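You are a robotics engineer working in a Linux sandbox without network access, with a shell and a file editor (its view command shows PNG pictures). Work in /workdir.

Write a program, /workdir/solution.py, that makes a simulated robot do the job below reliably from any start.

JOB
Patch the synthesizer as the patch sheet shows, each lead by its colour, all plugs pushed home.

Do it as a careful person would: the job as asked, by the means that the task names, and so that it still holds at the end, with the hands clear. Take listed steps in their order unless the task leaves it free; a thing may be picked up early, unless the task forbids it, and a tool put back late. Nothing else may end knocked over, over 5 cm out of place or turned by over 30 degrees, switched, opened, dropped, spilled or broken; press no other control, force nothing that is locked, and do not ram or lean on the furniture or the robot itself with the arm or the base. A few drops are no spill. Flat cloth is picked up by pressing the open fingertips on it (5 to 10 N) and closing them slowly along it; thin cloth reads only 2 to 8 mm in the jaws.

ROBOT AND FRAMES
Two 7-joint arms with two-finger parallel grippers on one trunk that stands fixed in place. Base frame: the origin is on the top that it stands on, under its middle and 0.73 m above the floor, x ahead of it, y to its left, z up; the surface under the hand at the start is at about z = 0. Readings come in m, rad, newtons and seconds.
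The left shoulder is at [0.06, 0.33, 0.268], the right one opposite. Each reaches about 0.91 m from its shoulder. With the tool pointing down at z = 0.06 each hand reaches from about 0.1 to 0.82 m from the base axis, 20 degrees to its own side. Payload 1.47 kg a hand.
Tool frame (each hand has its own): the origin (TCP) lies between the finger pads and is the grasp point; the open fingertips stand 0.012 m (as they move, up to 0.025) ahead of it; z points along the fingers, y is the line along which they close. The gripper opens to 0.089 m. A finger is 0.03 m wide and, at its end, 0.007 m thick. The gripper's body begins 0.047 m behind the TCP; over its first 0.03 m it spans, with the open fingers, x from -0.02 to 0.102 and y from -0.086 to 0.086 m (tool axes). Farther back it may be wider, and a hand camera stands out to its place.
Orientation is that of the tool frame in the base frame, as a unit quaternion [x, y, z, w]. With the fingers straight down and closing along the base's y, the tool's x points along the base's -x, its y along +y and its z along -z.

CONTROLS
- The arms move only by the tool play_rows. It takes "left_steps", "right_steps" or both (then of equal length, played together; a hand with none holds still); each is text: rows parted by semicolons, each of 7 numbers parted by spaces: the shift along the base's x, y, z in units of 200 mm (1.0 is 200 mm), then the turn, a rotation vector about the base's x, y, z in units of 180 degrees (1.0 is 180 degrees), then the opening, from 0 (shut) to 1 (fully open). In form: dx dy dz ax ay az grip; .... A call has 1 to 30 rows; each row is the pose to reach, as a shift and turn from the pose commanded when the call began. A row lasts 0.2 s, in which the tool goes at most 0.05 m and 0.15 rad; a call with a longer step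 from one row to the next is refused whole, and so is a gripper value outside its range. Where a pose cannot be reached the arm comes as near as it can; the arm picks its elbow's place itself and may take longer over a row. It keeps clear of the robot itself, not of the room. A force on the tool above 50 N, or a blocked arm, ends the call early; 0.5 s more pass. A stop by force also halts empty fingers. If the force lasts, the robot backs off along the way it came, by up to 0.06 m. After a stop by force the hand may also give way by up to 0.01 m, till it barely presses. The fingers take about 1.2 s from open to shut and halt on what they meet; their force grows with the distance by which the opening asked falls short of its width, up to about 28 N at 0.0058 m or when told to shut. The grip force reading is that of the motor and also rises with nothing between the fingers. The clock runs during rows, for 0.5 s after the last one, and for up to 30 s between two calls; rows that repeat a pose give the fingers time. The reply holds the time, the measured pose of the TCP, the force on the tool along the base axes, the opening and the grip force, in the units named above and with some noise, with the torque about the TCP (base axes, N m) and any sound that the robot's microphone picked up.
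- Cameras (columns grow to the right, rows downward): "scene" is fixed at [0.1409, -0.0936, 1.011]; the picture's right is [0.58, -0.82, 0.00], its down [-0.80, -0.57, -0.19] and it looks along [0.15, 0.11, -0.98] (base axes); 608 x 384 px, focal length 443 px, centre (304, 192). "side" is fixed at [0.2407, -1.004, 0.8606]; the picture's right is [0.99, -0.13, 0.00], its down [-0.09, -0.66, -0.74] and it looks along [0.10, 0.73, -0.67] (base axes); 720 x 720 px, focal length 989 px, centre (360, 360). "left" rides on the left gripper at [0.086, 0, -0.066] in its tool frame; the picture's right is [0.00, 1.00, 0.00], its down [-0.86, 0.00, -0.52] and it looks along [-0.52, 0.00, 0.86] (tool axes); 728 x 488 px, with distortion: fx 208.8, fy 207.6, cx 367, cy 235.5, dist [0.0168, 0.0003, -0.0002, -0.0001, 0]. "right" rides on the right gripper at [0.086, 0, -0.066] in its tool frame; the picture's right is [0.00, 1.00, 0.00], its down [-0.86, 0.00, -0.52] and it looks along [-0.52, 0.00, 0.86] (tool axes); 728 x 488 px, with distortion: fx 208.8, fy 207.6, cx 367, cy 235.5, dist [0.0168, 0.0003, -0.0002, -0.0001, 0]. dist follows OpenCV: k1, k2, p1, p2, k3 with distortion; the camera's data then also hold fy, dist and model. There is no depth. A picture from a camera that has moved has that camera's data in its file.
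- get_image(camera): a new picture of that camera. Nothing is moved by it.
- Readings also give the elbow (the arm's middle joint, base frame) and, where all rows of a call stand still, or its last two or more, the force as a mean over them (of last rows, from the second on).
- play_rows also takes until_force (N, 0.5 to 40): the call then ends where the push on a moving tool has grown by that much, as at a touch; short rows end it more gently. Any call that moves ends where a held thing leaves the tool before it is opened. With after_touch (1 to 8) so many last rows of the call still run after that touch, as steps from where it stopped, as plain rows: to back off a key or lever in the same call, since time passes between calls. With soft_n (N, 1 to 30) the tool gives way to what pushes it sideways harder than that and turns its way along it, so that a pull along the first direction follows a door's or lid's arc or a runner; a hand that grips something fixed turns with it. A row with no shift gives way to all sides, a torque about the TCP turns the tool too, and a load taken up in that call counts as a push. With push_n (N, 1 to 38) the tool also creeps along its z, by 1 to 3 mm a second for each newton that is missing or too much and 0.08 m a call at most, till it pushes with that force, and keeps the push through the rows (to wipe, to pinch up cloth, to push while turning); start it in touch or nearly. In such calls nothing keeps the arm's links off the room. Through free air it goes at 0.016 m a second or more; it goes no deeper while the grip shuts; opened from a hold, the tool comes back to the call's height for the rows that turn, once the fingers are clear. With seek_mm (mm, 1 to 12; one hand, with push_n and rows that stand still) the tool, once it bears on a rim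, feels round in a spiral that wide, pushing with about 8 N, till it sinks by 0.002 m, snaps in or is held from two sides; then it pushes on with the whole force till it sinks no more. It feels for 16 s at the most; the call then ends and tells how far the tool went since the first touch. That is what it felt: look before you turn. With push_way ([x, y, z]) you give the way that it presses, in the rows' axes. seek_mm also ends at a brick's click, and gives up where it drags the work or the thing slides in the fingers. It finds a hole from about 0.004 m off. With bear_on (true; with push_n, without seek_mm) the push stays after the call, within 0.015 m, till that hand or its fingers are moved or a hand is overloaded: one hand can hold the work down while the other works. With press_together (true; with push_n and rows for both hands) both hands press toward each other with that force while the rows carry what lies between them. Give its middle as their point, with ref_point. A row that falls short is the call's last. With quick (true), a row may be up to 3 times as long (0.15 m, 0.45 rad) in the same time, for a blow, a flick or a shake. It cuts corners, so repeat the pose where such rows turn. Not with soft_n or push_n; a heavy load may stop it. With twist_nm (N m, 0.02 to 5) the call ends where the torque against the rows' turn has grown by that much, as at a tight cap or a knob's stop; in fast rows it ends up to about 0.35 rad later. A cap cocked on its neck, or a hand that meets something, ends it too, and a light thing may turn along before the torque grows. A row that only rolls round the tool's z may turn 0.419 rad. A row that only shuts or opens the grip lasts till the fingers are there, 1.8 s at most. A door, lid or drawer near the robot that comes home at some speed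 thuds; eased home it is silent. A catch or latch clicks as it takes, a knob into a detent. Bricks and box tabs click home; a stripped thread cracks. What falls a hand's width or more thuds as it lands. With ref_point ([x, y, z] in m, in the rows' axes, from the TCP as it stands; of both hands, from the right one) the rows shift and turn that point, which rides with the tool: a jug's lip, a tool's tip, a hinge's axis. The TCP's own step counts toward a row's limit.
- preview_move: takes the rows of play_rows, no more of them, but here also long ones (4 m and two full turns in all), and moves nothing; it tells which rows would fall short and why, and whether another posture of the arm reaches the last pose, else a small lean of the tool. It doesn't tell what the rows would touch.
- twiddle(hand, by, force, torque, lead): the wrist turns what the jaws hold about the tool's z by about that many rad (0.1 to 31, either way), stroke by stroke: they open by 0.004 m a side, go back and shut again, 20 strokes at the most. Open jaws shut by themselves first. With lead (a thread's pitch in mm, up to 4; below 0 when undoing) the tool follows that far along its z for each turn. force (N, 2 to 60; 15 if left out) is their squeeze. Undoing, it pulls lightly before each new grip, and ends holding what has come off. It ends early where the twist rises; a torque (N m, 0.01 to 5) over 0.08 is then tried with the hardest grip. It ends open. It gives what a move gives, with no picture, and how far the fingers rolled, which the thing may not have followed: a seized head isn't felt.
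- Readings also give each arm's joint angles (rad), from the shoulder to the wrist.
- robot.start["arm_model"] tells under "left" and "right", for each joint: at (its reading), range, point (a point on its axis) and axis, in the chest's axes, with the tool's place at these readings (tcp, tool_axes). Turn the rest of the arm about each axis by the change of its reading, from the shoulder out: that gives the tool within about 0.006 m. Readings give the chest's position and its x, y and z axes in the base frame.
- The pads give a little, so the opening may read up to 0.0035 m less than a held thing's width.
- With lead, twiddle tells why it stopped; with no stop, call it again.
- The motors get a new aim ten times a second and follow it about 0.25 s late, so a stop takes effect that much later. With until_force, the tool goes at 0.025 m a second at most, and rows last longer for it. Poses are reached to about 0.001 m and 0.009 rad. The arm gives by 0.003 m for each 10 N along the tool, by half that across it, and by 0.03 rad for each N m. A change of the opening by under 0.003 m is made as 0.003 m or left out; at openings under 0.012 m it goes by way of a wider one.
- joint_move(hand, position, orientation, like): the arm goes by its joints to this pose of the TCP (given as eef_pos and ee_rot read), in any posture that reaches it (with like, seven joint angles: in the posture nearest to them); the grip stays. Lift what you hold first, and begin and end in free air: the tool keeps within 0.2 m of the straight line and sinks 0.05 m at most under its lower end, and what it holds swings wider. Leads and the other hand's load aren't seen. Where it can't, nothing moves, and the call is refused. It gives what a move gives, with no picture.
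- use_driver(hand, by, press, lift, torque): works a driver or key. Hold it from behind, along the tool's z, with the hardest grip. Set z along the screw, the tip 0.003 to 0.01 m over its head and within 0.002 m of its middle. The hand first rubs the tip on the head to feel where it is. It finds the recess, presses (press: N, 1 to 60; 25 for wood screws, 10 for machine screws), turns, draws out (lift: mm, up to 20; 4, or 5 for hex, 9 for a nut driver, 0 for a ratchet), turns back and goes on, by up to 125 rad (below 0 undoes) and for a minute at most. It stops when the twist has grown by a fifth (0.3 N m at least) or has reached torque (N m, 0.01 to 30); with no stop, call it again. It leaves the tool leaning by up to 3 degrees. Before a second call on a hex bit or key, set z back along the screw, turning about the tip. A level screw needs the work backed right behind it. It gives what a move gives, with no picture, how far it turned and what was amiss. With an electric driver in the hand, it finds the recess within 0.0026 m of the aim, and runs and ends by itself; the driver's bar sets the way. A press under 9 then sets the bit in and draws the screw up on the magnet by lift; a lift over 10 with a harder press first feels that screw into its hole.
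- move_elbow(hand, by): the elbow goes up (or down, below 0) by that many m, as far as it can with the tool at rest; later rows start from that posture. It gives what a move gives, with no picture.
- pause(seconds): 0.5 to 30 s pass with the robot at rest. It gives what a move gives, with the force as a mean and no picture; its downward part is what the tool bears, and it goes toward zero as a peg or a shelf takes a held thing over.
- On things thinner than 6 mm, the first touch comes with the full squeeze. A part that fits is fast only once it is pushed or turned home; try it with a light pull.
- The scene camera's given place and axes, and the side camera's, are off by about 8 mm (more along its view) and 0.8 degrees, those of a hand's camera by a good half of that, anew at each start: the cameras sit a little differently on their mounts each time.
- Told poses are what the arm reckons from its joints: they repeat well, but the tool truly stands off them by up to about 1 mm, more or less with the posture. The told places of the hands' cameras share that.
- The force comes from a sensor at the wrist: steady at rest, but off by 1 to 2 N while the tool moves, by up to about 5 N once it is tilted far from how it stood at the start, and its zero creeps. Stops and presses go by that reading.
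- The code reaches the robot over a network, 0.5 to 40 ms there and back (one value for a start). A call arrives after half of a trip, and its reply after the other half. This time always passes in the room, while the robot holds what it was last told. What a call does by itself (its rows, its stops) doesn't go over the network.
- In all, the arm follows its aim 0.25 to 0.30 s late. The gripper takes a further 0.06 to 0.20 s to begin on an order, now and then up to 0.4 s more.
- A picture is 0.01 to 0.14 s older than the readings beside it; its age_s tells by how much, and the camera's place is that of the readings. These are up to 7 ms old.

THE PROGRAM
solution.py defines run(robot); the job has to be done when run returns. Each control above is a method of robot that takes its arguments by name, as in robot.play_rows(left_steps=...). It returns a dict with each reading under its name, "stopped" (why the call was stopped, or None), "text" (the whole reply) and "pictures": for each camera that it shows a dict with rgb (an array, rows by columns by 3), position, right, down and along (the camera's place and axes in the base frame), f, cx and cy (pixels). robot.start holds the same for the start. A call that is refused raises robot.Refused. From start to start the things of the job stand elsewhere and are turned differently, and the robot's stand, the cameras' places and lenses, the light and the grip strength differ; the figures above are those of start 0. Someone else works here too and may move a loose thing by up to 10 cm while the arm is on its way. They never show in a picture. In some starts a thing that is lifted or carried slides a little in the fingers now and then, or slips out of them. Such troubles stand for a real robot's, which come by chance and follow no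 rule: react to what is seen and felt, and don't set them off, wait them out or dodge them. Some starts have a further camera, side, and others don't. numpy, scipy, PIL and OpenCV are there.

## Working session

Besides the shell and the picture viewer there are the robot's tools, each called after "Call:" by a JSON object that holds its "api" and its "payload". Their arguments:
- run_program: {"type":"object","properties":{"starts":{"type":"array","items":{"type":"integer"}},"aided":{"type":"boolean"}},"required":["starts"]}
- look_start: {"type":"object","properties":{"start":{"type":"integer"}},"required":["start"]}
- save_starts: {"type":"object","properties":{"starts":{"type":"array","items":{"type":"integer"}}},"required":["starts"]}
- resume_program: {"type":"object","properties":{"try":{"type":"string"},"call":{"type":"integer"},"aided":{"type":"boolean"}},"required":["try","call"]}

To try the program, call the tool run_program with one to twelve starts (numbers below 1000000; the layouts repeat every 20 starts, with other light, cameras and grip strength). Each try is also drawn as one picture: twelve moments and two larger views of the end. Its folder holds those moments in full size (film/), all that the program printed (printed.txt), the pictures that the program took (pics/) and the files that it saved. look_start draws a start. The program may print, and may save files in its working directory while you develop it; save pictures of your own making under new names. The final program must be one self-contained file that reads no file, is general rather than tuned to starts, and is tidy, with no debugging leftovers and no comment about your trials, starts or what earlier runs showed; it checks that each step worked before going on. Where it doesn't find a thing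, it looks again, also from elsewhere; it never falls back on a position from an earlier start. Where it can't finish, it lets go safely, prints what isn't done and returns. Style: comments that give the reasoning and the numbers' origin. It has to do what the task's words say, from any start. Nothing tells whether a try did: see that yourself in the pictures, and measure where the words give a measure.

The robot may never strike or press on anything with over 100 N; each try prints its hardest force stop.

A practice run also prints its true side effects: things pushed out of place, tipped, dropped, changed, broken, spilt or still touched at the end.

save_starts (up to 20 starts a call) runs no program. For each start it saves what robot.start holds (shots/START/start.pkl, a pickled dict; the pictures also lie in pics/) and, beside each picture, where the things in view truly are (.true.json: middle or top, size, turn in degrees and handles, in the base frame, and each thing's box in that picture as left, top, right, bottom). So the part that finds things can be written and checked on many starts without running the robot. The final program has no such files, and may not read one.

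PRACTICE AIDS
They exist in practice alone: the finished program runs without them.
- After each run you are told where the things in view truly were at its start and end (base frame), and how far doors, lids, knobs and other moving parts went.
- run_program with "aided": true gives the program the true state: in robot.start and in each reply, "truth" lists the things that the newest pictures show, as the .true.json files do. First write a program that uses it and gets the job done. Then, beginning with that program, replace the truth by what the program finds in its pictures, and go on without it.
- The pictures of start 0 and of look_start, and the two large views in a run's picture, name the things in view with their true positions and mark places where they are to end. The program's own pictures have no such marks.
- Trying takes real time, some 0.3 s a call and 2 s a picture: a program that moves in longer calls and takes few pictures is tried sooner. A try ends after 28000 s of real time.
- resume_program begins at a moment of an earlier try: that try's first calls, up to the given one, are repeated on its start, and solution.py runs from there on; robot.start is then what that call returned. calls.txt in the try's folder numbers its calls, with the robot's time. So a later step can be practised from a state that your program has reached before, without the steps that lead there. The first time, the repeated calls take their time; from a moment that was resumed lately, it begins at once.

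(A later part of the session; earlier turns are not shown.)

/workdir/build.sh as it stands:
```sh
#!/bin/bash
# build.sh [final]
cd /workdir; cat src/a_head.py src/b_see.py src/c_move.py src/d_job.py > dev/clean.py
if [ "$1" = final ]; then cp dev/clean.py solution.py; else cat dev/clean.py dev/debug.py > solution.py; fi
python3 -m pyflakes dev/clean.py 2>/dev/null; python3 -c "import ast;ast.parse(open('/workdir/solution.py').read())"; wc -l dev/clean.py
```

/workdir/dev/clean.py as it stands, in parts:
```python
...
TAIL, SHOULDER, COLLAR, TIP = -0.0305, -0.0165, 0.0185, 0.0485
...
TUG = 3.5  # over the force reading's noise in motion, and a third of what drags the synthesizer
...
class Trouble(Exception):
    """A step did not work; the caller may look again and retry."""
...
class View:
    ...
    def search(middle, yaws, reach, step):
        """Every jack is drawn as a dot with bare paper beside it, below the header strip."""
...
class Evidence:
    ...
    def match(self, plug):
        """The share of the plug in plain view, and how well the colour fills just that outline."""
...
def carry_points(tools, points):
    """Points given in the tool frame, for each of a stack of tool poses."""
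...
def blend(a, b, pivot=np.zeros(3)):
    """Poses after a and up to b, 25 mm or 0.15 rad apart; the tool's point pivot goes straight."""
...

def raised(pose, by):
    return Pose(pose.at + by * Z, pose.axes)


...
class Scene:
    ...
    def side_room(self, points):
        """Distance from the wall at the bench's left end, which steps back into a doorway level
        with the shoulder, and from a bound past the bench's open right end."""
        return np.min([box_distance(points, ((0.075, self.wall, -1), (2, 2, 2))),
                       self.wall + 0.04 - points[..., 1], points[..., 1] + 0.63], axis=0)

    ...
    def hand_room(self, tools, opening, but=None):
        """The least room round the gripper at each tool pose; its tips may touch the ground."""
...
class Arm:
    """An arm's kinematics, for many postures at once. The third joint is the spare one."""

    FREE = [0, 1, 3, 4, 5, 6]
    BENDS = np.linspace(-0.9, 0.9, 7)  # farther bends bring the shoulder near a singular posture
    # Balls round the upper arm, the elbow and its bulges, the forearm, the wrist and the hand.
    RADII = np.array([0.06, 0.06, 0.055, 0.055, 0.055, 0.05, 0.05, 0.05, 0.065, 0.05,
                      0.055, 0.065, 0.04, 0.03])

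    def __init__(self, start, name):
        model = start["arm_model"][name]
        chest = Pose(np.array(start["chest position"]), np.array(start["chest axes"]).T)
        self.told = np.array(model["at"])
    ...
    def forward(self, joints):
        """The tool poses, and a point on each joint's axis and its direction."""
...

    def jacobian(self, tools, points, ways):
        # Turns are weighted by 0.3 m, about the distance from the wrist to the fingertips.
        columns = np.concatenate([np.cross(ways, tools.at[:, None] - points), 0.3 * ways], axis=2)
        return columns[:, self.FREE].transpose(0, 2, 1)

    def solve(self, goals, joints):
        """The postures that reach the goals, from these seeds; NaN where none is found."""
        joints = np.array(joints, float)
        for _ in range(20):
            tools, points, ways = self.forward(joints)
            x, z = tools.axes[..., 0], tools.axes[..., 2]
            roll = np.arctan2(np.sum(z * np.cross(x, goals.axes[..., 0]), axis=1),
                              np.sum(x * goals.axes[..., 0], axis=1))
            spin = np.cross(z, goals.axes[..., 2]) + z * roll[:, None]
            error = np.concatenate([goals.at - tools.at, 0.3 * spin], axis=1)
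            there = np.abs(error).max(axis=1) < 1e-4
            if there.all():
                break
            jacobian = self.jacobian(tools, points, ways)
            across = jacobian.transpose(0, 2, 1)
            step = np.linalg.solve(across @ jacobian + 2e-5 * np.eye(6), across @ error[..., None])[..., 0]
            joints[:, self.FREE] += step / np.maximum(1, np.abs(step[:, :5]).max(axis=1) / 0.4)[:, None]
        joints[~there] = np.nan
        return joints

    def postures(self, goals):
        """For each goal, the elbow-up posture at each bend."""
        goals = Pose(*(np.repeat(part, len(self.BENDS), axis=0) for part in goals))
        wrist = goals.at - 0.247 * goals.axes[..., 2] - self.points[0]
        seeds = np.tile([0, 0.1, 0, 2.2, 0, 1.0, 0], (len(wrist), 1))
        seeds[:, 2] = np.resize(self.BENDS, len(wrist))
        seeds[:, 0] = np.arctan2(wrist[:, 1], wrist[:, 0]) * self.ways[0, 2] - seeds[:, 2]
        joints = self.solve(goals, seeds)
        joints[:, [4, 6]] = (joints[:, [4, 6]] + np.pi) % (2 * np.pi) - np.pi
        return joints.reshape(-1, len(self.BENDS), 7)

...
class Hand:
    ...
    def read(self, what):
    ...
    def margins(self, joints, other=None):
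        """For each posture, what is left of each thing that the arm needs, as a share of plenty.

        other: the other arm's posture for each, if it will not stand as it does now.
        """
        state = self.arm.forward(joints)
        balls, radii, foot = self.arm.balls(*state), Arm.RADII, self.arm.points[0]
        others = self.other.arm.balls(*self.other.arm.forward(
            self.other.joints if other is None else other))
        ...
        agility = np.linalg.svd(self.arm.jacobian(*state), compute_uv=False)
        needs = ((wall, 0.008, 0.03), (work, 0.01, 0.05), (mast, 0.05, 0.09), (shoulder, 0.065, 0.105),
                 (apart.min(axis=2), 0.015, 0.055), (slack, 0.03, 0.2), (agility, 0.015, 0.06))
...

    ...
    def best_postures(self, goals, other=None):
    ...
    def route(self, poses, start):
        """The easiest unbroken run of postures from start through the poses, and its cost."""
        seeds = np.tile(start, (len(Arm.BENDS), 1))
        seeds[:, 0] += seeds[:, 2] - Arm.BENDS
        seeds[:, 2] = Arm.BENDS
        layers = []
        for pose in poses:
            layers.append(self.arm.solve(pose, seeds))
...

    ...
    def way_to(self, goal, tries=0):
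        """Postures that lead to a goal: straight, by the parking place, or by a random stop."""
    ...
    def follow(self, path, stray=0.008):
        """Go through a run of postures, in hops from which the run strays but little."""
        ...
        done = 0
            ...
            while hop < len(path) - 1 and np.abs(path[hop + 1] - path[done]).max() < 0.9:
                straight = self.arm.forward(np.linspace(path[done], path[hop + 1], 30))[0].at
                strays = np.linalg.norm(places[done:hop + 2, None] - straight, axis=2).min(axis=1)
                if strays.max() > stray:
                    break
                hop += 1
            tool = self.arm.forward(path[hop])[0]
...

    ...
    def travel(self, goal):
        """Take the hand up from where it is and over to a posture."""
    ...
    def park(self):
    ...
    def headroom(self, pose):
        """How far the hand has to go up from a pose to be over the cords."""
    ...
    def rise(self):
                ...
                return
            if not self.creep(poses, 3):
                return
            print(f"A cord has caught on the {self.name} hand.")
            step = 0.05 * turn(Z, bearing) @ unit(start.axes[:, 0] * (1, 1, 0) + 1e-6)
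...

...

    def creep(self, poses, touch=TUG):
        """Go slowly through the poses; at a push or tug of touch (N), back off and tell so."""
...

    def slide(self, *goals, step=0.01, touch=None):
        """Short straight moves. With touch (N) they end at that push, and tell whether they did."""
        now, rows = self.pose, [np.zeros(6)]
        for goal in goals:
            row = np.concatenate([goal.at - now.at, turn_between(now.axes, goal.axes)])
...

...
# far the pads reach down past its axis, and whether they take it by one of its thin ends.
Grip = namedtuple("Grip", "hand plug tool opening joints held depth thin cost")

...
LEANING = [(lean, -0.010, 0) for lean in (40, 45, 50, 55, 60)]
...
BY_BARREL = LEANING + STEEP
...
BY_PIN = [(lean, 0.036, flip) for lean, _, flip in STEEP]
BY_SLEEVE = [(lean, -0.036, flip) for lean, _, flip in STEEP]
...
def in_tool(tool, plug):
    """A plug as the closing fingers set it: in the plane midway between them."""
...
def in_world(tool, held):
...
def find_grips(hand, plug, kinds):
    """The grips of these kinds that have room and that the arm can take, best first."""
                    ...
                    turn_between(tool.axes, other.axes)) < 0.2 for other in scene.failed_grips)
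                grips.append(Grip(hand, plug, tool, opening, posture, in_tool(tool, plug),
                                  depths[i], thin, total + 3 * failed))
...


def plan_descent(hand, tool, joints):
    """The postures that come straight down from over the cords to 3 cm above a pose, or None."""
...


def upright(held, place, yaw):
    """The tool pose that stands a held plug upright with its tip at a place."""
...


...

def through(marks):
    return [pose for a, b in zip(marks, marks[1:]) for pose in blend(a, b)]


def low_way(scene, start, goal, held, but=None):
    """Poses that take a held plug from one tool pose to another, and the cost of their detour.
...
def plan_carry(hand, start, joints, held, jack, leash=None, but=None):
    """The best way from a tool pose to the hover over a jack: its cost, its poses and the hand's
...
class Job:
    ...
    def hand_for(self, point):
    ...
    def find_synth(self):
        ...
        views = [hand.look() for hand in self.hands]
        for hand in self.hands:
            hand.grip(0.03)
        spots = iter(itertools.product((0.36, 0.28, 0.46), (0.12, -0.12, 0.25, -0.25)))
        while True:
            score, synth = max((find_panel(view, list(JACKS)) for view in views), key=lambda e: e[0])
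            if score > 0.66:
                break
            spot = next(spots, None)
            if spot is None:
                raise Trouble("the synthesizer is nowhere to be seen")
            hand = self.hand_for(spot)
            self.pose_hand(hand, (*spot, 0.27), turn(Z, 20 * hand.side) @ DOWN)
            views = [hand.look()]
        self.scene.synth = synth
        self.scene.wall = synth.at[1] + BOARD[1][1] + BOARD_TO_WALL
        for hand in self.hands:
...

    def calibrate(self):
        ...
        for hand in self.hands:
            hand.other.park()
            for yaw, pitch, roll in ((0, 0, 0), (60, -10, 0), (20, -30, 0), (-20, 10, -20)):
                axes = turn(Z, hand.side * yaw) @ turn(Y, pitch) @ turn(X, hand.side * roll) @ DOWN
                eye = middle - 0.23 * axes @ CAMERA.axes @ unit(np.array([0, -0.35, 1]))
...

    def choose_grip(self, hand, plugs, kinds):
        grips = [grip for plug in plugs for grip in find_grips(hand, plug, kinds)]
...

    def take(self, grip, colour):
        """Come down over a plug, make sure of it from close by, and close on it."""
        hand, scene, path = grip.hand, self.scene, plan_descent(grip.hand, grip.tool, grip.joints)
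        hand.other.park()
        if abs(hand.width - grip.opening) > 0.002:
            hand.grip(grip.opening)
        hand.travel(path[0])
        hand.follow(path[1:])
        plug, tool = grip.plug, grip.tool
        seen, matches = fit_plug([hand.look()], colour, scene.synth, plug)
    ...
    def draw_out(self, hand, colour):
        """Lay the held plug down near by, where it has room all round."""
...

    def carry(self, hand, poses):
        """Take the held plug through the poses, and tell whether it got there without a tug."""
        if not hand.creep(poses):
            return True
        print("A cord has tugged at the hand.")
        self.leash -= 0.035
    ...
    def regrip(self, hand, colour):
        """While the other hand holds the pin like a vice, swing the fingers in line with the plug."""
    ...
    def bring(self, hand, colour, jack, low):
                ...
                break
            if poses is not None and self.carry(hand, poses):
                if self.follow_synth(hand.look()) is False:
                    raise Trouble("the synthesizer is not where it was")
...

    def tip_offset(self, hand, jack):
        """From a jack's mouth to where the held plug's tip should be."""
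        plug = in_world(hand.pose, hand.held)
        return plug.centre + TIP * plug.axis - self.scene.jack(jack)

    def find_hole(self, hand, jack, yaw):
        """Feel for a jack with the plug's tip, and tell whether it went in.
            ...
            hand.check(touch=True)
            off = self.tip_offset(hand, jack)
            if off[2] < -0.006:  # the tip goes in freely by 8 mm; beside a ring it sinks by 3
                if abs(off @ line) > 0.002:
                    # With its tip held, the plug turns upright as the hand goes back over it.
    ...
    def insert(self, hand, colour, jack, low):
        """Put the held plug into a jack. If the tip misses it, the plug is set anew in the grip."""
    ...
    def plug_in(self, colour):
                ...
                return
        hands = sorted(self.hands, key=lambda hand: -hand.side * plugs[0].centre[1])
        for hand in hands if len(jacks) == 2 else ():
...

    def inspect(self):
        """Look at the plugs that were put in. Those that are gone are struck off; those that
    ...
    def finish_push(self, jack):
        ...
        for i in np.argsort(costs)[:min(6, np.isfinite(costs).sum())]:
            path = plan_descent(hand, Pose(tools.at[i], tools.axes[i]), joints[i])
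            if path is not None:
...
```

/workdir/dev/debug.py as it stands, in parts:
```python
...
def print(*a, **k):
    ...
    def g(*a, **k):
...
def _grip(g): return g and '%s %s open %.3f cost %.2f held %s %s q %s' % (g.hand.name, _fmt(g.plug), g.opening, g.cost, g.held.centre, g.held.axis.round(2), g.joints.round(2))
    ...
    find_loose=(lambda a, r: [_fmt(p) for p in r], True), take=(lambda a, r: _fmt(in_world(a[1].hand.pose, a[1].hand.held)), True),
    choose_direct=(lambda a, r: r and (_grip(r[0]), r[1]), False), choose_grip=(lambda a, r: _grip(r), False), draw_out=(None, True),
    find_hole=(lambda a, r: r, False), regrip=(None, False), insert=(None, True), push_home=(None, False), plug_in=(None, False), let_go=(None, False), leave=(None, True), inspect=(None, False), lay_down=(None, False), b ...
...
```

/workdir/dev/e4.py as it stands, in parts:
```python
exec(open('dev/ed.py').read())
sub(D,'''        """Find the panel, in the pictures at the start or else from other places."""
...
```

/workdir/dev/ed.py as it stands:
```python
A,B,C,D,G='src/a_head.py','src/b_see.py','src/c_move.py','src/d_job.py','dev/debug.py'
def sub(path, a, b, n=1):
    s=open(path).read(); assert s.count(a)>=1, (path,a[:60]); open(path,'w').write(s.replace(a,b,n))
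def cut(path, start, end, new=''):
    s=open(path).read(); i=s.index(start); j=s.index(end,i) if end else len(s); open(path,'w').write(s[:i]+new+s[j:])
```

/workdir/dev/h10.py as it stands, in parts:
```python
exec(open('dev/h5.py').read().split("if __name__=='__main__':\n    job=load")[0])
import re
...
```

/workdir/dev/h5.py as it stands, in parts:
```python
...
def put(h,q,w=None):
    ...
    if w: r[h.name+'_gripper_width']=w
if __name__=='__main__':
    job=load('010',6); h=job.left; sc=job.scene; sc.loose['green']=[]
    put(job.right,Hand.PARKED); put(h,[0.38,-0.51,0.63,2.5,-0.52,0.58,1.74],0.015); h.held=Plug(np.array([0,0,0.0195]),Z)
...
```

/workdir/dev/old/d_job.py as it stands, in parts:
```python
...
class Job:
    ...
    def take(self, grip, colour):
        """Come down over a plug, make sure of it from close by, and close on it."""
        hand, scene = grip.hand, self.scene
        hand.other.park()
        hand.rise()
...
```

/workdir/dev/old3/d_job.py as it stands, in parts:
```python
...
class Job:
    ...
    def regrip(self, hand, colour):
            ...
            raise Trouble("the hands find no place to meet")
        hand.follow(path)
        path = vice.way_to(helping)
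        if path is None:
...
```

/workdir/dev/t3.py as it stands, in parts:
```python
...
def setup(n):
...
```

View /workdir/mine/z.png

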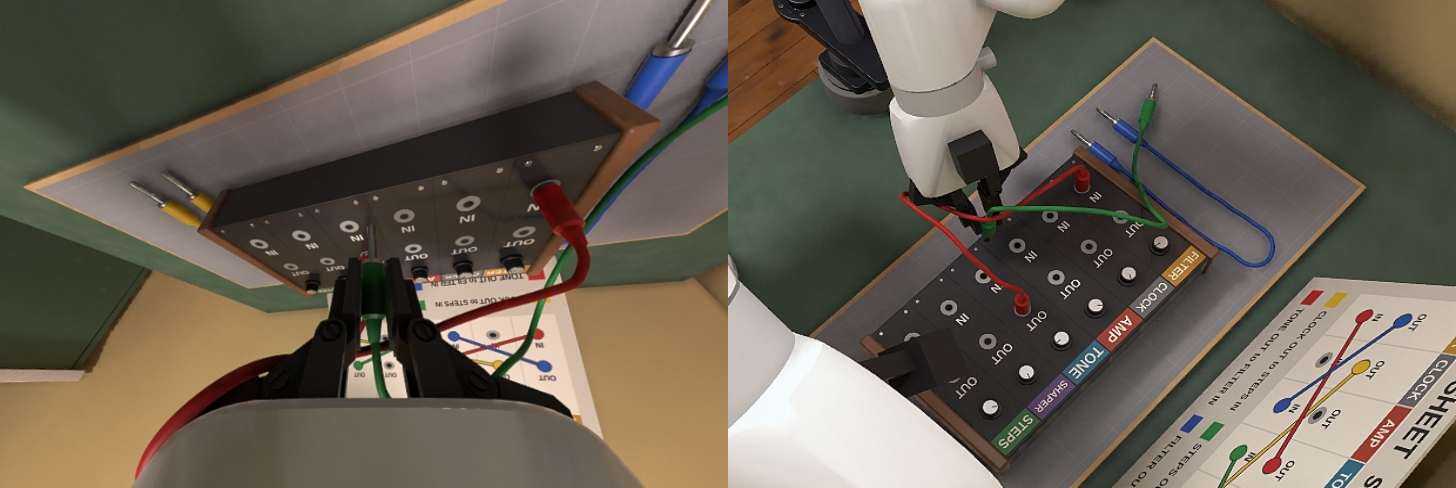

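```bash
cd /workdir && cat > dev/e5.py <<'E'
exec(open('dev/ed.py').read())
sub(C,"self.wall + 0.04 - points","self.wall + 0.07 - points")
sub(C,"(wall, 0.008, 0.03)","(wall, 0.012, 0.04)")
sub(C,"    FREE = [0, 1, 3, 4, 5, 6]\n","    SIX, SEVEN = [0, 1, 3, 4, 5, 6], list(range(7))  # the joints without and with the spare one\n")
sub(C,"def jacobian(self, tools, points, ways):","def jacobian(self, tools, points, ways, free=SIX):")
sub(C,"columns[:, self.FREE]","columns[:, free]")
sub(C,"def solve(self, goals, joints):","def solve(self, goals, joints, free=SIX):")
sub(C,'''            jacobian = self.jacobian(tools, points, ways)
            across = jacobian.transpose(0, 2, 1)
            step = np.linalg.solve(across @ jacobian + 2e-5 * np.eye(6), across @ error[..., None])[..., 0]
            joints[:, self.FREE] += step / np.maximum(1, np.abs(step[:, :5]).max(axis=1) / 0.4)[:, None]
''','''            jacobian = self.jacobian(tools, points, ways, free)
            across = jacobian.transpose(0, 2, 1)
            damped = across @ jacobian + 2e-5 * np.eye(len(free))
            step = np.linalg.solve(damped, across @ error[..., None])[..., 0]
            joints[:, free] += step / np.maximum(1, np.abs(step[:, :-1]).max(axis=1) / 0.4)[:, None]
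''')
sub(C,'''    def postures(self, goals):''','''    def bent(self, joints, bends):
        """Seeds for a posture's tool pose at other bends."""
        seeds = np.tile(joints, (len(bends), 1))
        seeds[:, 0] += seeds[:, 2] - bends
        seeds[:, 2] = bends
        return seeds

    def postures(self, goals):''')
sub(C,'''        seeds = np.tile(start, (len(Arm.BENDS), 1))
        seeds[:, 0] += seeds[:, 2] - Arm.BENDS
        seeds[:, 2] = Arm.BENDS
        layers = []
''','''        seeds, layers = self.arm.bent(start, Arm.BENDS), []
''')
sub(C,'''                straight = self.arm.forward(np.linspace(path[done], path[hop + 1], 30))[0].at
                strays = np.linalg.norm(places[done:hop + 2, None] - straight, axis=2).min(axis=1)
                if strays.max() > stray:
                    break
''','''                straight = np.linspace(path[done], path[hop + 1], 30)
                strays = places[done:hop + 2, None] - self.arm.forward(straight)[0].at
                if (np.linalg.norm(strays, axis=2).min(axis=1).max() > stray
                        or np.isinf(self.costs(straight[2::3], start=path[done])).any()):
                    break
''')
sub(C,'''            if not self.creep(poses, 3):
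                return
''','''            if self.creep(poses, 3):
                return
''')
cut(C,"    def creep(","    def slide(",'''    def creep(self, poses, touch=TUG, back=3):
        """Go slowly through the poses, and tell whether that was done without a push or tug of
        touch (N). After one, the hand goes back along its way by so many poses."""
        path, cost = self.route(poses, self.joints)
        trail, force = [self.pose, *poses], self.read("wrist_force")
        for first in range(0, len(poses), 4):
            last = min(first + 4, len(poses))
            if (self.slide(*poses[first:last], touch=touch)
                    or np.linalg.norm(self.read("wrist_force") - force) > touch + 2):
                near = min(range(first, last + 1),
                           key=lambda i: np.linalg.norm(trail[i].at - self.pose.at))
                if back:
                    self.creep(trail[:max(near, 1)][::-1][:back], 8, 0)
                return False
            # The robot has picked the elbow's place; swing it back to the planned one.
            if np.isfinite(cost) and np.abs(self.joints - path[last - 1]).max() > 0.25:
                self.bend_to(path[last - 1, 2])
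        return True

    def bend_to(self, bend):
        """Swing the elbow round, with the tool at rest."""
        path = self.arm.solve(self.pose, self.arm.bent(self.joints, np.linspace(self.joints[2], bend, 8)))
        if np.isfinite(self.costs(path, start=self.joints)).all():
            self.follow(path[1:], 0.003)

    def mind_wall(self, goals):
        """In rows the robot turns its joints as little as it can, wherever that takes the elbow.
        If it would be toward the wall, first swing the elbow to where it will stay clear."""
        bends = np.append(self.joints[2], Arm.BENDS)
        runs = [self.arm.solve(self.pose, self.arm.bent(self.joints, bends))]
        for pose in through([self.pose, *goals]):
            runs.append(self.arm.solve(pose, runs[-1], Arm.SEVEN))
        balls = self.arm.balls(*self.arm.forward(np.concatenate(runs[1:])))
        room = (self.scene.side_room(balls) - Arm.RADII).reshape(len(runs) - 1, len(bends), -1)
        room = np.nan_to_num(room.min(axis=(0, 2)), nan=-1)
        if -1 < room[0] < 0.01:
            merits = np.minimum(room, 0.025) - 0.01 * np.abs(bends - bends[0])
            merits[np.isinf(self.costs(runs[0], start=self.joints))] = -np.inf
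            if merits.argmax() > 0:
                self.bend_to(bends[merits.argmax()])

''')
sub(C,'''        now, rows = self.pose, [np.zeros(6)]
''','''        if np.linalg.norm(goals[-1].at - self.pose.at) > 0.02:
            self.mind_wall(goals)
        now, rows = self.pose, [np.zeros(6)]
''')
sub(D,'''def through(marks):
    return [pose for a, b in zip(marks, marks[1:]) for pose in blend(a, b)]


''','')
sub(C,'''def raised(''','''def through(marks):
    return [pose for a, b in zip(marks, marks[1:]) for pose in blend(a, b)]


def raised(''')
cut(D,"def plan_descent(","def upright(",'''def plan_approach(hand, tool, joints):
    """The postures that go over the cords and straight down to 3 cm above a pose, or None."""
    near = raised(tool, 0.03)
    first = blend(tool, near)
    ascent, cost = hand.route(first + blend(near, raised(near, hand.headroom(near))), joints)
    way = hand.way_to(ascent[-1], 30) if np.isfinite(cost) else None
    return None if way is None else np.concatenate([way, ascent[len(first) - 1:-1][::-1]])


''')
sub(D,'''    def carry(self, hand, poses):
        """Take the held plug through the poses, and tell whether it got there without a tug."""
        if not hand.creep(poses):
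            return True
''','''    def carry(self, hand, poses, back=3):
        """Take the held plug through the poses, and tell whether it got there without a tug."""
        if hand.creep(poses, back=back):
            return True
''')
sub(D,'''            if poses is not None and self.carry(hand, poses):
''','''            # A loop that has caught on the low way comes off if all of that way is retraced.
            if poses is not None and self.carry(hand, poses, len(poses) if low else 3):
''')
cut(D,"    def choose_grip(","    def take(",'''    def grips_on(self, plugs, kinds):
        """Both hands' grips on these plugs, best first; a hand rather keeps to its own side."""
        grips = [grip._replace(cost=grip.cost + (hand is not self.hand_for(plug.centre)))
                 for hand in self.hands for plug in plugs for grip in find_grips(hand, plug, kinds)]
        return sorted(grips, key=lambda grip: grip.cost)

    def choose_grip(self, plugs):
        """The best grip on one of these plugs, and the way to it."""
        for kinds in (BY_BARREL, BY_PIN, BY_SLEEVE):
            for grip in self.grips_on(plugs, kinds)[:16]:
                path = plan_approach(grip.hand, grip.tool, grip.joints)
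                if path is not None:
                    return grip, path
        raise Trouble("a plug lies where no grip has room")

    def choose_direct(self, plugs, jacks):
        """The best grip, way to it and jack for taking a plug straight to a jack, or None."""
        scene, kinds, options = self.scene, {}, []
        for grip in self.grips_on(plugs, LEANING):
            # Of the many like grips, try a few that differ in the wrist's turn or in their lean.
            tried = kinds.setdefault((grip.hand, id(grip.plug)), set())
            kind = (grip.joints[6] > 0, round(grip.held.axis[0], 1))
            if kind not in tried and len(tried) < 3:
                tried.add(kind)
                for jack in jacks:
                    # The lead's other plug should be left in the open, not dragged to the case.
                    drag = max(np.linalg.norm(other.centre - scene.jack(jack))
                               * (other is not grip.plug) for other in plugs)
                    outlying = np.linalg.norm(grip.plug.centre - scene.synth.at)
                    options.append((grip.cost + 30 * max(drag - 0.3, 0) + 60 * outlying, grip, jack))
        least, best = np.inf, None
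        for cost, grip, jack in sorted(options, key=lambda option: option[0]):
            if cost + 2 < least:  # hardly any carry costs less than 2
                cost += plan_carry(grip.hand, grip.tool, grip.joints, grip.held, jack, but=grip.plug)[0]
                path = plan_approach(grip.hand, grip.tool, grip.joints) if cost < least else None
                if path is not None:
                    least, best = cost, (grip, path, jack)
        return best

''')
sub(D,'''    def take(self, grip, colour):''','''    def take(self, grip, path, colour):''')
sub(D,'''        hand, scene, path = grip.hand, self.scene, plan_descent(grip.hand, grip.tool, grip.joints)
        hand.other.park()
''','''        hand, scene = grip.hand, self.scene
''')
sub(D,'''        hand.travel(path[0])
        hand.follow(path[1:])
        plug, tool''','''        hand.follow(path)
        plug, tool''')
cut(D,"        hands = sorted(self.hands, key=lambda hand: -hand.side","    def inspect(",'''        for hand in self.hands:
            hand.park()
        direct = self.choose_direct(plugs, jacks) if len(jacks) == 2 else None
        grip, path = direct[:2] if direct else self.choose_grip(plugs)
        self.take(grip, path, colour)
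        if direct:
            self.insert(grip.hand, colour, direct[2], low=True)
        elif grip.thin:
            self.draw_out(grip.hand, colour)
        else:
            self.regrip(grip.hand, colour)
            jack = min(jacks, key=lambda jack: np.linalg.norm(self.scene.jack(jack) - grip.plug.centre))
            self.insert(grip.hand, colour, jack, low=False)

''')
sub(D,'''        hand.other.park()
        joints, costs = hand.best_postures(tools)''','''        hand.other.park()
        hand.park()
        joints, costs = hand.best_postures(tools)''')
sub(D,"path = plan_descent(hand, Pose","path = plan_approach(hand, Pose")
sub(D,'''                hand.travel(path[0])
                hand.follow(path[1:])
''','''                hand.follow(path)
''')
sub(D,'''        off = self.tip_offset(hand, jack)
        if not snapped and (off[2] > -0.012 or np.linalg.norm(off[:2]) > 0.006):
''','''        off = in_world(hand.pose, hand.held).centre - self.scene.jack(jack)
        if not snapped and (off[2] > TIP - 0.012 or np.linalg.norm(off[:2]) > 0.005):
''')
sub(D,'''    def tip_offset(self, hand, jack):
        """From a jack's mouth to where the held plug's tip should be."""
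        plug = in_world(hand.pose, hand.held)
        return plug.centre + TIP * plug.axis - self.scene.jack(jack)

''','')
sub(D,"off = self.tip_offset(hand, jack)","off = in_world(hand.pose, hand.held).centre - TIP * Z - place")
sub(G,"r and (_grip(r[0]), r[1])","r and (_grip(r[0]), r[2])")
sub(G,"choose_grip=(lambda a, r: _grip(r), False)","choose_grip=(lambda a, r: _grip(r[0]), False)")
E
python3 dev/e5.py && ./build.sh; cat > dev/h8.py <<'E'
exec(open('dev/h5.py').read().split("if __name__=='__main__':\n    job=load")[0])
def gs(g): return g and '%s y%.3f open %.3f cost %.2f ax %s q %s'%(g.hand.name,g.plug.centre[1],g.opening,g.cost,g.held.axis.round(2),g.joints.round(2))
for n in map(int,sys.argv[1:]):
    job=setup(n); sc=job.scene
    for h in job.hands: put(h,h.parked,0.03)
    job.patch=dict(blue=[('OUT',0),('IN',2)],yellow=[('OUT',1),('IN',5)],red=[('OUT',3),('IN',0)],green=[('OUT',5),('IN',3)])
    for c in ('red','green','blue','yellow'):
        t=time.time(); r=job.choose_direct(sc.loose[c],job.patch[c]); print(n,c,'%.1fs'%(time.time()-t),r and (gs(r[0]),len(r[1]),r[2]))
        for j in job.patch[c]: sc.seated[j]=c
        sc.loose[c]=[]
E
python3 dev/h8.py 2 0 12 9; awk '/SNAP 1 /,/SNAP 2 /' runs/017_start2/log.txt | grep -E "probe|first touch|<- take|choose_grip" | grep -v NOTE | cut -c1-250
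```

```text
1956 dev/clean.py
2 red 4.1s ('right y-0.369 open 0.030 cost 0.83 ax [0.57 0.   0.82] q [ 0.51  0.52 -0.6   2.24  0.14  1.43  2.87]', 61, ('OUT', 3))
2 green 16.1s ('right y0.207 open 0.030 cost 1.74 ax [0.77 0.   0.64] q [ 0.95  0.96 -0.    1.21  0.56  1.45 -2.4 ]', 24, ('IN', 3))
2 blue 24.3s ('right y0.156 open 0.030 cost 1.64 ax [0.57 0.   0.82] q [ 0.83  1.02 -0.    1.21  0.65  1.66 -2.51]', 25, ('OUT', 0))
2 yellow 10.9s None
0 red 42.2s None
0 green 65.5s None
0 blue 4.9s ('left y0.214 open 0.030 cost 0.94 ax [0.57 0.   0.82] q [-0.03  0.49  0.3   2.19  0.11  1.42 -2.91]', 25, ('IN', 2))
0 yellow 4.7s ('right y-0.260 open 0.030 cost 0.82 ax [0.57 0.   0.82] q [-0.44  0.54  0.6   2.22 -0.09  1.42 -2.83]', 25, ('IN', 5))
12 red 0.9s ('right y-0.211 open 0.030 cost 0.80 ax [0.57 0.   0.82] q [-0.32  0.56  0.6   2.19 -0.01  1.41 -2.78]', 19, ('OUT', 3))
12 green 23.5s ('left y0.409 open 0.030 cost 0.80 ax [0.57 0.   0.82] q [ 0.42  0.54 -0.6   2.22  0.08  1.42  2.82]', 63, ('IN', 3))
12 blue 20.8s None
12 yellow 3.4s ('right y-0.160 open 0.030 cost 0.73 ax [0.57 0.   0.82] q [ 0.09  0.52  0.3   2.13  0.19  1.41 -2.85]', 25, ('IN', 5))
9 red 5.7s ('left y-0.283 open 0.030 cost 1.71 ax [0.64 0.   0.77] q [ 1.01  1.16 -0.    0.94  0.78  1.51 -2.22]', 21, ('OUT', 3))
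9 green 15.0s ('left y0.292 open 0.030 cost 1.89 ax [0.71 0.   0.71] q [-0.47  0.16  0.6   2.6  -0.02  1.19 -2.92]', 24, ('IN', 3))
9 blue 23.0s ('right y0.241 open 0.030 cost 1.80 ax [0.71 0.   0.71] q [ 1.03  1.03 -0.    1.13  0.65  1.49 -2.35]', 29, ('OUT', 0))
9 yellow 4.6s ('right y-0.232 open 0.030 cost 0.82 ax [0.57 0.   0.82] q [-0.35  0.42  0.6   2.4   0.02  1.33 -2.85]', 25, ('IN', 5))
[ 155] choose_grip
[ 156]   <- choose_grip 0.6s right c[ 0.3503 -0.3106  0.0329] ax[-0.375 -0.728 -0.574] open 0.030 cost 0.10 held [ 0.004 -0.     0.013] [1. 0. 0.] q [-0.28 -0.09 -0.    2.79  0.98  0.78  0.88]
[ 161]   <- take 5.1s c[ 0.3505 -0.3107  0.0329] ax[-0.374 -0.729 -0.574]
[ 192]   probe c[ 0.3622 -0.0732  0.2356] ax[ 0.243  0.854 -0.461] [('r', [0.363, -0.106, 0.076], 105.0, 1), ('r', [0.363, -0.071, 0.234], 129.0, 64)]
[ 250]     play_ r #155 t326 [0.3052, 0.045, 0.1359] q [ 0.92  0.04  0.08  2.28 -0.01  0.81 -0.74]  F [0.7, -2.7, 8.9] w 0.0148  ['the right tool went since the first touch: [-0.0022, -0.0004, -0.0005]']
[ 250]   probe c[0.3054 0.045  0.108 ] ax[ 0.007  0.002 -1.   ] [('r', [0.363, -0.106, 0.076], 105.0, 0), ('r', [0.305, 0.047, 0.105], -159.0, 10)]
[ 257]     play_ r #158 t332 [0.3068, 0.038, 0.1291] q [ 0.91  0.05  0.08  2.29 -0.04  0.8  -0.73]  F [1.1, 0.2, 0.4] w 0.0148  ['the right tool went since the first touch: [-0.001, -0.0029, -0.0067]', 'stopped in row 5 (right hand): it sank and bear
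[ 257]   probe c[0.3074 0.0375 0.1012] ax[ 0.02  -0.017 -1.   ] [('r', [0.363, -0.106, 0.076], 105.0, 0), ('r', [0.307, 0.039, 0.099], -159.0, 8)]
[ 281]     play_ r #161 t352 [0.3047, 0.0487, 0.1357] q [ 0.88  0.06  0.12  2.26 -0.    0.82 -0.73]  F [0.2, -1.9, 10.0] w 0.0148  ['the right tool went since the first touch: [-0.002, 0.0, -0.0002]']
[ 281]   probe c[0.3048 0.0488 0.1078] ax[ 0.002  0.004 -1.   ] [('r', [0.363, -0.106, 0.076], 105.0, 0), ('r', [0.305, 0.05, 0.105], -160.0, 11)]
[ 304]     play_ r #164 t372 [0.3065, 0.0433, 0.1194] q [ 0.86  0.08  0.13  2.29 -0.03  0.77 -0.75]  F [0.7, 1.0, 0.4] w 0.0148  ['the right tool went since the first touch: [-0.0019, 0.007, -0.0106]', 'stopped in row 5 (right hand): it sank and bear
[ 304]   probe c[0.3068 0.043  0.0915] ax[ 0.011 -0.009 -1.   ] [('r', [0.363, -0.106, 0.076], 105.0, 0), ('r', [0.307, 0.043, 0.089], -157.0, 1)]
[ 311]     play_ r #165 t376 [0.3066, 0.0444, 0.1062] q [ 0.85  0.11  0.14  2.29 -0.04  0.74 -0.74]  F [0.1, 0.1, 0.4] w 0.0148  ['the right tool went since the first touch: [0.0001, 0.0008, -0.0129]', 'heard: snap', 'stopped in row 5 (right hand): i
[ 312]   probe c[0.3068 0.044  0.0783] ax[ 0.008 -0.014 -1.   ] [('r', [0.363, -0.106, 0.076], 105.0, 0), ('r', [0.307, 0.044, 0.076], -158.0, 0)]
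```

```bash
cd /workdir && cat > dev/h11.py <<'E'
exec(open('dev/h5.py').read().split("if __name__=='__main__':\n    job=load")[0])
def why(h,a,b):
    path=np.linspace(a,b,25); tools=h.arm.forward(path)[0]; m=h.margins(path)
    print('  margins',m.min(0).round(1),'at',m.argmin(0),'minz',carry_points(tools,h.outline)[...,2].min(1).round(2)[::3],'room',h.scene.hand_room(tools,0.03).round(2)[::3])
for n,c,seat in ((0,'red',0),(0,'green',1),(12,'blue',2),(2,'yellow',3)):
    job=setup(n); sc=job.scene
    for h in job.hands: put(h,h.parked,0.03)
    job.patch=dict(red=[('OUT',3),('IN',0)],green=[('OUT',5),('IN',3)],blue=[('OUT',0),('IN',2)],yellow=[('OUT',1),('IN',5)])
    for k in list(job.patch)[:seat]:
        for j in job.patch[k]: sc.seated[j]=k
    G=job.grips_on(sc.loose[c],LEANING); seen=set()
    for g in G:
        k=(g.hand.name,g.joints[6]>0)
        if k in seen: continue
        seen.add(k); h=g.hand; near=raised(g.tool,0.03); first=blend(g.tool,near)
        asc,cost=h.route(first+blend(near,raised(near,h.headroom(near))),g.joints)
        t=time.time(); w=h.way_to(asc[-1],30)
        print(n,c,h.name,g.joints.round(2),'top',asc[-1].round(2),round(cost,2),w is not None,'%.1fs'%(time.time()-t)); why(h,h.joints,asc[-1])
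E
python3 dev/h11.py
```

```text
0 red right [ 0.54  0.52 -0.6   2.24  0.17  1.44  2.89] top [ 0.83  0.09 -0.9   2.12 -0.02  1.92  3.04] inf False 1.6s
  margins [ 5.1  5.1  4.   3.4 10.1 -0.1  1.7] at [10 24  0 24  0 24  0] minz [0.54 0.46 0.38 0.32 0.26 0.22 0.19 0.18 0.19] room [0.33 0.27 0.22 0.2  0.19 0.19 0.18 0.16 0.17]
0 red right [-0.87  0.44  0.9   2.39 -0.26  1.3  -2.83] top [ 0.98 -0.17 -0.9   2.22 -0.03  1.81 -2.99] inf True 0.0s
  margins [ 4.5  5.7  4.   3.3 10.1  0.2  1.7] at [16 24  0 24  0 24  0] minz [0.54 0.47 0.4  0.34 0.29 0.25 0.22 0.2  0.19] room [0.33 0.28 0.23 0.2  0.2  0.22 0.19 0.17 0.16]Traceback (most recent call last):
  File "/workdir/dev/h11.py", line 17, in <module>
    t=time.time(); w=h.way_to(asc[-1],30)
                     ~~~~~~~~^^^^^^^^^^^^
  File "<string>", line 874, in way_to
  File "<string>", line 855, in swing
ValueError: cannot convert float NaN to integer
```

```bash
cd /workdir && cat > dev/e6.py <<'E'
exec(open('dev/ed.py').read())
cut(D,"    def choose_direct(","    def take(",'''    def choose_direct(self, plugs, jacks):
        """The best grip, way to it and jack for taking a plug straight to a jack, or None."""
        scene, kinds, options = self.scene, {}, []
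        for grip in self.grips_on(plugs, LEANING):
            # Of the many like grips, try a few that differ in the wrist's turn or in their lean.
            found = kinds.setdefault((grip.hand, id(grip.plug)), set())
            kind = (grip.joints[6] > 0, round(grip.held.axis[0], 1))
            path = None if kind in found or len(found) == 3 else plan_approach(*grip[:3])
            if path is None:
                continue
            found.add(kind)
            outlying = np.linalg.norm(grip.plug.centre - scene.synth.at)
            for jack in jacks:
                # The lead's other plug should be left in the open, not dragged to the case.
                drag = max(np.linalg.norm(other.centre - scene.jack(jack)) * (other is not grip.plug)
                           for other in plugs)
                options.append((grip.cost + 30 * max(drag - 0.3, 0) + 60 * outlying, grip, path, jack))
        least, best = np.inf, None
        for cost, grip, path, jack in sorted(options, key=lambda option: option[0]):
            if cost + 2 < least:  # hardly any carry costs less than 2
                cost += plan_carry(*grip[:3], grip.held, jack, but=grip.plug)[0]
                if cost < least:
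                    least, best = cost, (grip, path, jack)
        return best

''')
sub(D,"plan_approach(grip.hand, grip.tool, grip.joints)","plan_approach(*grip[:3])")
sub(D,'"hand plug tool opening joints held depth thin cost"','"hand tool joints opening plug held depth thin cost"')
sub(D,"Grip(hand, plug, tool, opening, posture, in_tool(tool, plug),","Grip(hand, tool, posture, opening, plug, in_tool(tool, plug),")
sub(D,"if off[2] < -0.006:  # the tip goes in freely by 8 mm; beside a ring it sinks by 3","if off[2] < -0.005:  # beside a jack's ring, the tip sinks by 3 mm")
E
python3 dev/e6.py && ./build.sh; (python3 dev/h8.py 2 0 > /tmp/a.txt &  python3 dev/h8.py 12 9 >/tmp/b.txt; wait); cat /tmp/a.txt /tmp/b.txt
```

```text
1957 dev/clean.py
2 red 4.4s ('right y-0.369 open 0.030 cost 0.83 ax [0.57 0.   0.82] q [ 0.51  0.52 -0.6   2.24  0.14  1.43  2.87]', 61, ('OUT', 3))
2 green 5.0s ('right y0.207 open 0.030 cost 1.69 ax [ 0.64 -0.    0.77] q [ 0.89  1.01 -0.    1.19  0.72  1.51 -2.38]', 23, ('IN', 3))
2 blue 9.7s ('right y0.156 open 0.030 cost 1.64 ax [0.57 0.   0.82] q [ 0.83  1.02 -0.    1.21  0.65  1.66 -2.51]', 25, ('OUT', 0))
2 yellow 5.2s ('right y-0.318 open 0.030 cost 1.41 ax [ 0.5  -0.    0.87] q [-0.64  0.61  0.6   2.18 -0.15  1.51 -2.84]', 26, ('IN', 5))
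0 red 1.5s ('right y-0.311 open 0.030 cost 1.09 ax [0.5  0.   0.87] q [-0.55  0.62  0.6   2.16 -0.2   1.53 -2.86]', 20, ('OUT', 3))
0 green 4.7s ('left y0.265 open 0.030 cost 1.96 ax [0.71 0.   0.71] q [-0.11  0.3   0.3   2.37  0.02  1.27 -2.91]', 24, ('IN', 3))
0 blue 5.3s ('left y0.214 open 0.030 cost 0.94 ax [0.57 0.   0.82] q [-0.03  0.49  0.3   2.19  0.11  1.42 -2.91]', 25, ('IN', 2))
0 yellow 5.2s ('right y-0.260 open 0.030 cost 0.82 ax [0.57 0.   0.82] q [-0.44  0.54  0.6   2.22 -0.09  1.42 -2.83]', 25, ('IN', 5))
12 red 1.1s ('right y-0.211 open 0.030 cost 0.80 ax [0.57 0.   0.82] q [-0.32  0.56  0.6   2.19 -0.01  1.41 -2.78]', 19, ('OUT', 3))
12 green 11.4s ('left y0.365 open 0.030 cost 0.89 ax [ 0.64 -0.    0.77] q [ 0.58  0.42 -0.6   2.33  0.06  1.33  2.87]', 62, ('IN', 3))
12 blue 4.1s ('left y0.314 open 0.030 cost 1.46 ax [0.5  0.   0.87] q [-0.63  0.61  0.6   2.18 -0.14  1.51 -2.83]', 26, ('IN', 2))
12 yellow 3.7s ('right y-0.160 open 0.030 cost 0.73 ax [0.57 0.   0.82] q [ 0.09  0.52  0.3   2.13  0.19  1.41 -2.85]', 25, ('IN', 5))
9 red 1.6s ('right y-0.283 open 0.030 cost 1.25 ax [ 0.57 -0.    0.82] q [-0.56  0.39  0.6   2.44 -0.02  1.32 -2.89]', 19, ('OUT', 3))
9 green 8.2s ('left y0.292 open 0.030 cost 2.02 ax [0.64 0.   0.77] q [-0.49  0.27  0.6   2.53 -0.06  1.27 -2.88]', 25, ('IN', 3))
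9 blue 19.3s ('right y0.241 open 0.030 cost 1.80 ax [0.71 0.   0.71] q [ 1.03  1.03 -0.    1.13  0.65  1.49 -2.35]', 27, ('OUT', 0))
9 yellow 4.7s ('right y-0.232 open 0.030 cost 0.82 ax [0.57 0.   0.82] q [-0.35  0.42  0.6   2.4   0.02  1.33 -2.85]', 25, ('IN', 5))
```

```bash
cd /workdir && python3 - <<'E'
exec(open('dev/ed.py').read())
sub(D,"grip.cost + (hand is not self.hand_for(plug.centre))","grip.cost + 1.5 * (hand is not self.hand_for(plug.centre))")
E
./build.sh; cat > sm <<'E'
#!/usr/bin/env python3
# sm RUN: one line per attempt
import sys,glob,re
for d in sorted(glob.glob('/workdir/runs/%s*'%sys.argv[1])):
    print('==',d.split('/')[-1],end=''); go=False
    try: L=open(d+'/log.txt').read().split('\n')
    except OSError: continue
    for l in L:
        l=re.sub(r'^\[ *\d+\] *','',l); o=None
        if m:=re.match(r'SNAP (\d+) clock (\d+)',l): print('\n%s@%s'%m.groups(),end=' '); go=True
        elif m:=re.match(r'plug_in (\w+)',l): o=m.group(1)
        elif m:=re.match(r'<- choose_(direct|grip) \S+ \(?.?(left|right)',l): o=m.group(1)[0]+'-'+m.group(2)[0]
        elif m:=re.match(r"find_hole \('(\w+)', (\d)",l): o=''.join(m.groups())
        elif l.startswith('PRINT'): o='"'+l[6:110]+'"'
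        elif l.startswith('NOTE'):
            t=re.match(r'NOTE (t\d+)',l).group(1); o=' '.join(re.findall(r"heard: ([^']*)",l)+re.findall(r"'(the \w+ \w+ leant[^']*)",l))
            if 'first touch' in l: o='s'+o
            elif 'stopped' in l: o+=' '+t+' '+re.search(r"stopped[^:]*: ([^;']*)",l).group(1)
        elif l.startswith('play_') and 'first touch' in l and 'stopped' not in l: o='x'
        elif l.startswith('SYNTH') and go: o=l[:50]
        elif re.match(r'(push_home|draw_out|lay_down|inspect|regrip|REFUSED|Traceback|\w*Error|END)',l): o=l.split()[0]
        elif m:=re.match(r'synth \d+ False',l): o=l
        if o: print(o,end=' ')
    print()
E
./sm 017_start1
```

```text
1957 dev/clean.py
== 017_start1
0@80 red d-r OUT3 s ssnap 
1@167 red g-r regrip IN0 s ssnap 
2@324 green d-l IN3 s ssnap 
3@437 green g-l regrip OUT5 s x push_home snap 
4@611 blue d-l IN2 s ssnap 
5@711 blue g-l regrip OUT0 s ssnap 
6@869 yellow d-r  t920 the held thing left the tool "Trouble: the plug slipped out of the grip." 
7@932 yellow d-r IN5 s s "Trouble: the yellow plug does not go in." lay_down "A cord has tugged at the hand." 
8@1062 yellow d-r IN5 s s "Trouble: the yellow plug does not go in." lay_down "A cord has tugged at the hand." 
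9@1181 yellow d-r IN5 s ssnap 
10@1252 yellow g-r regrip OUT1 s s push_home snap inspect "All four leads are patched." END 
```

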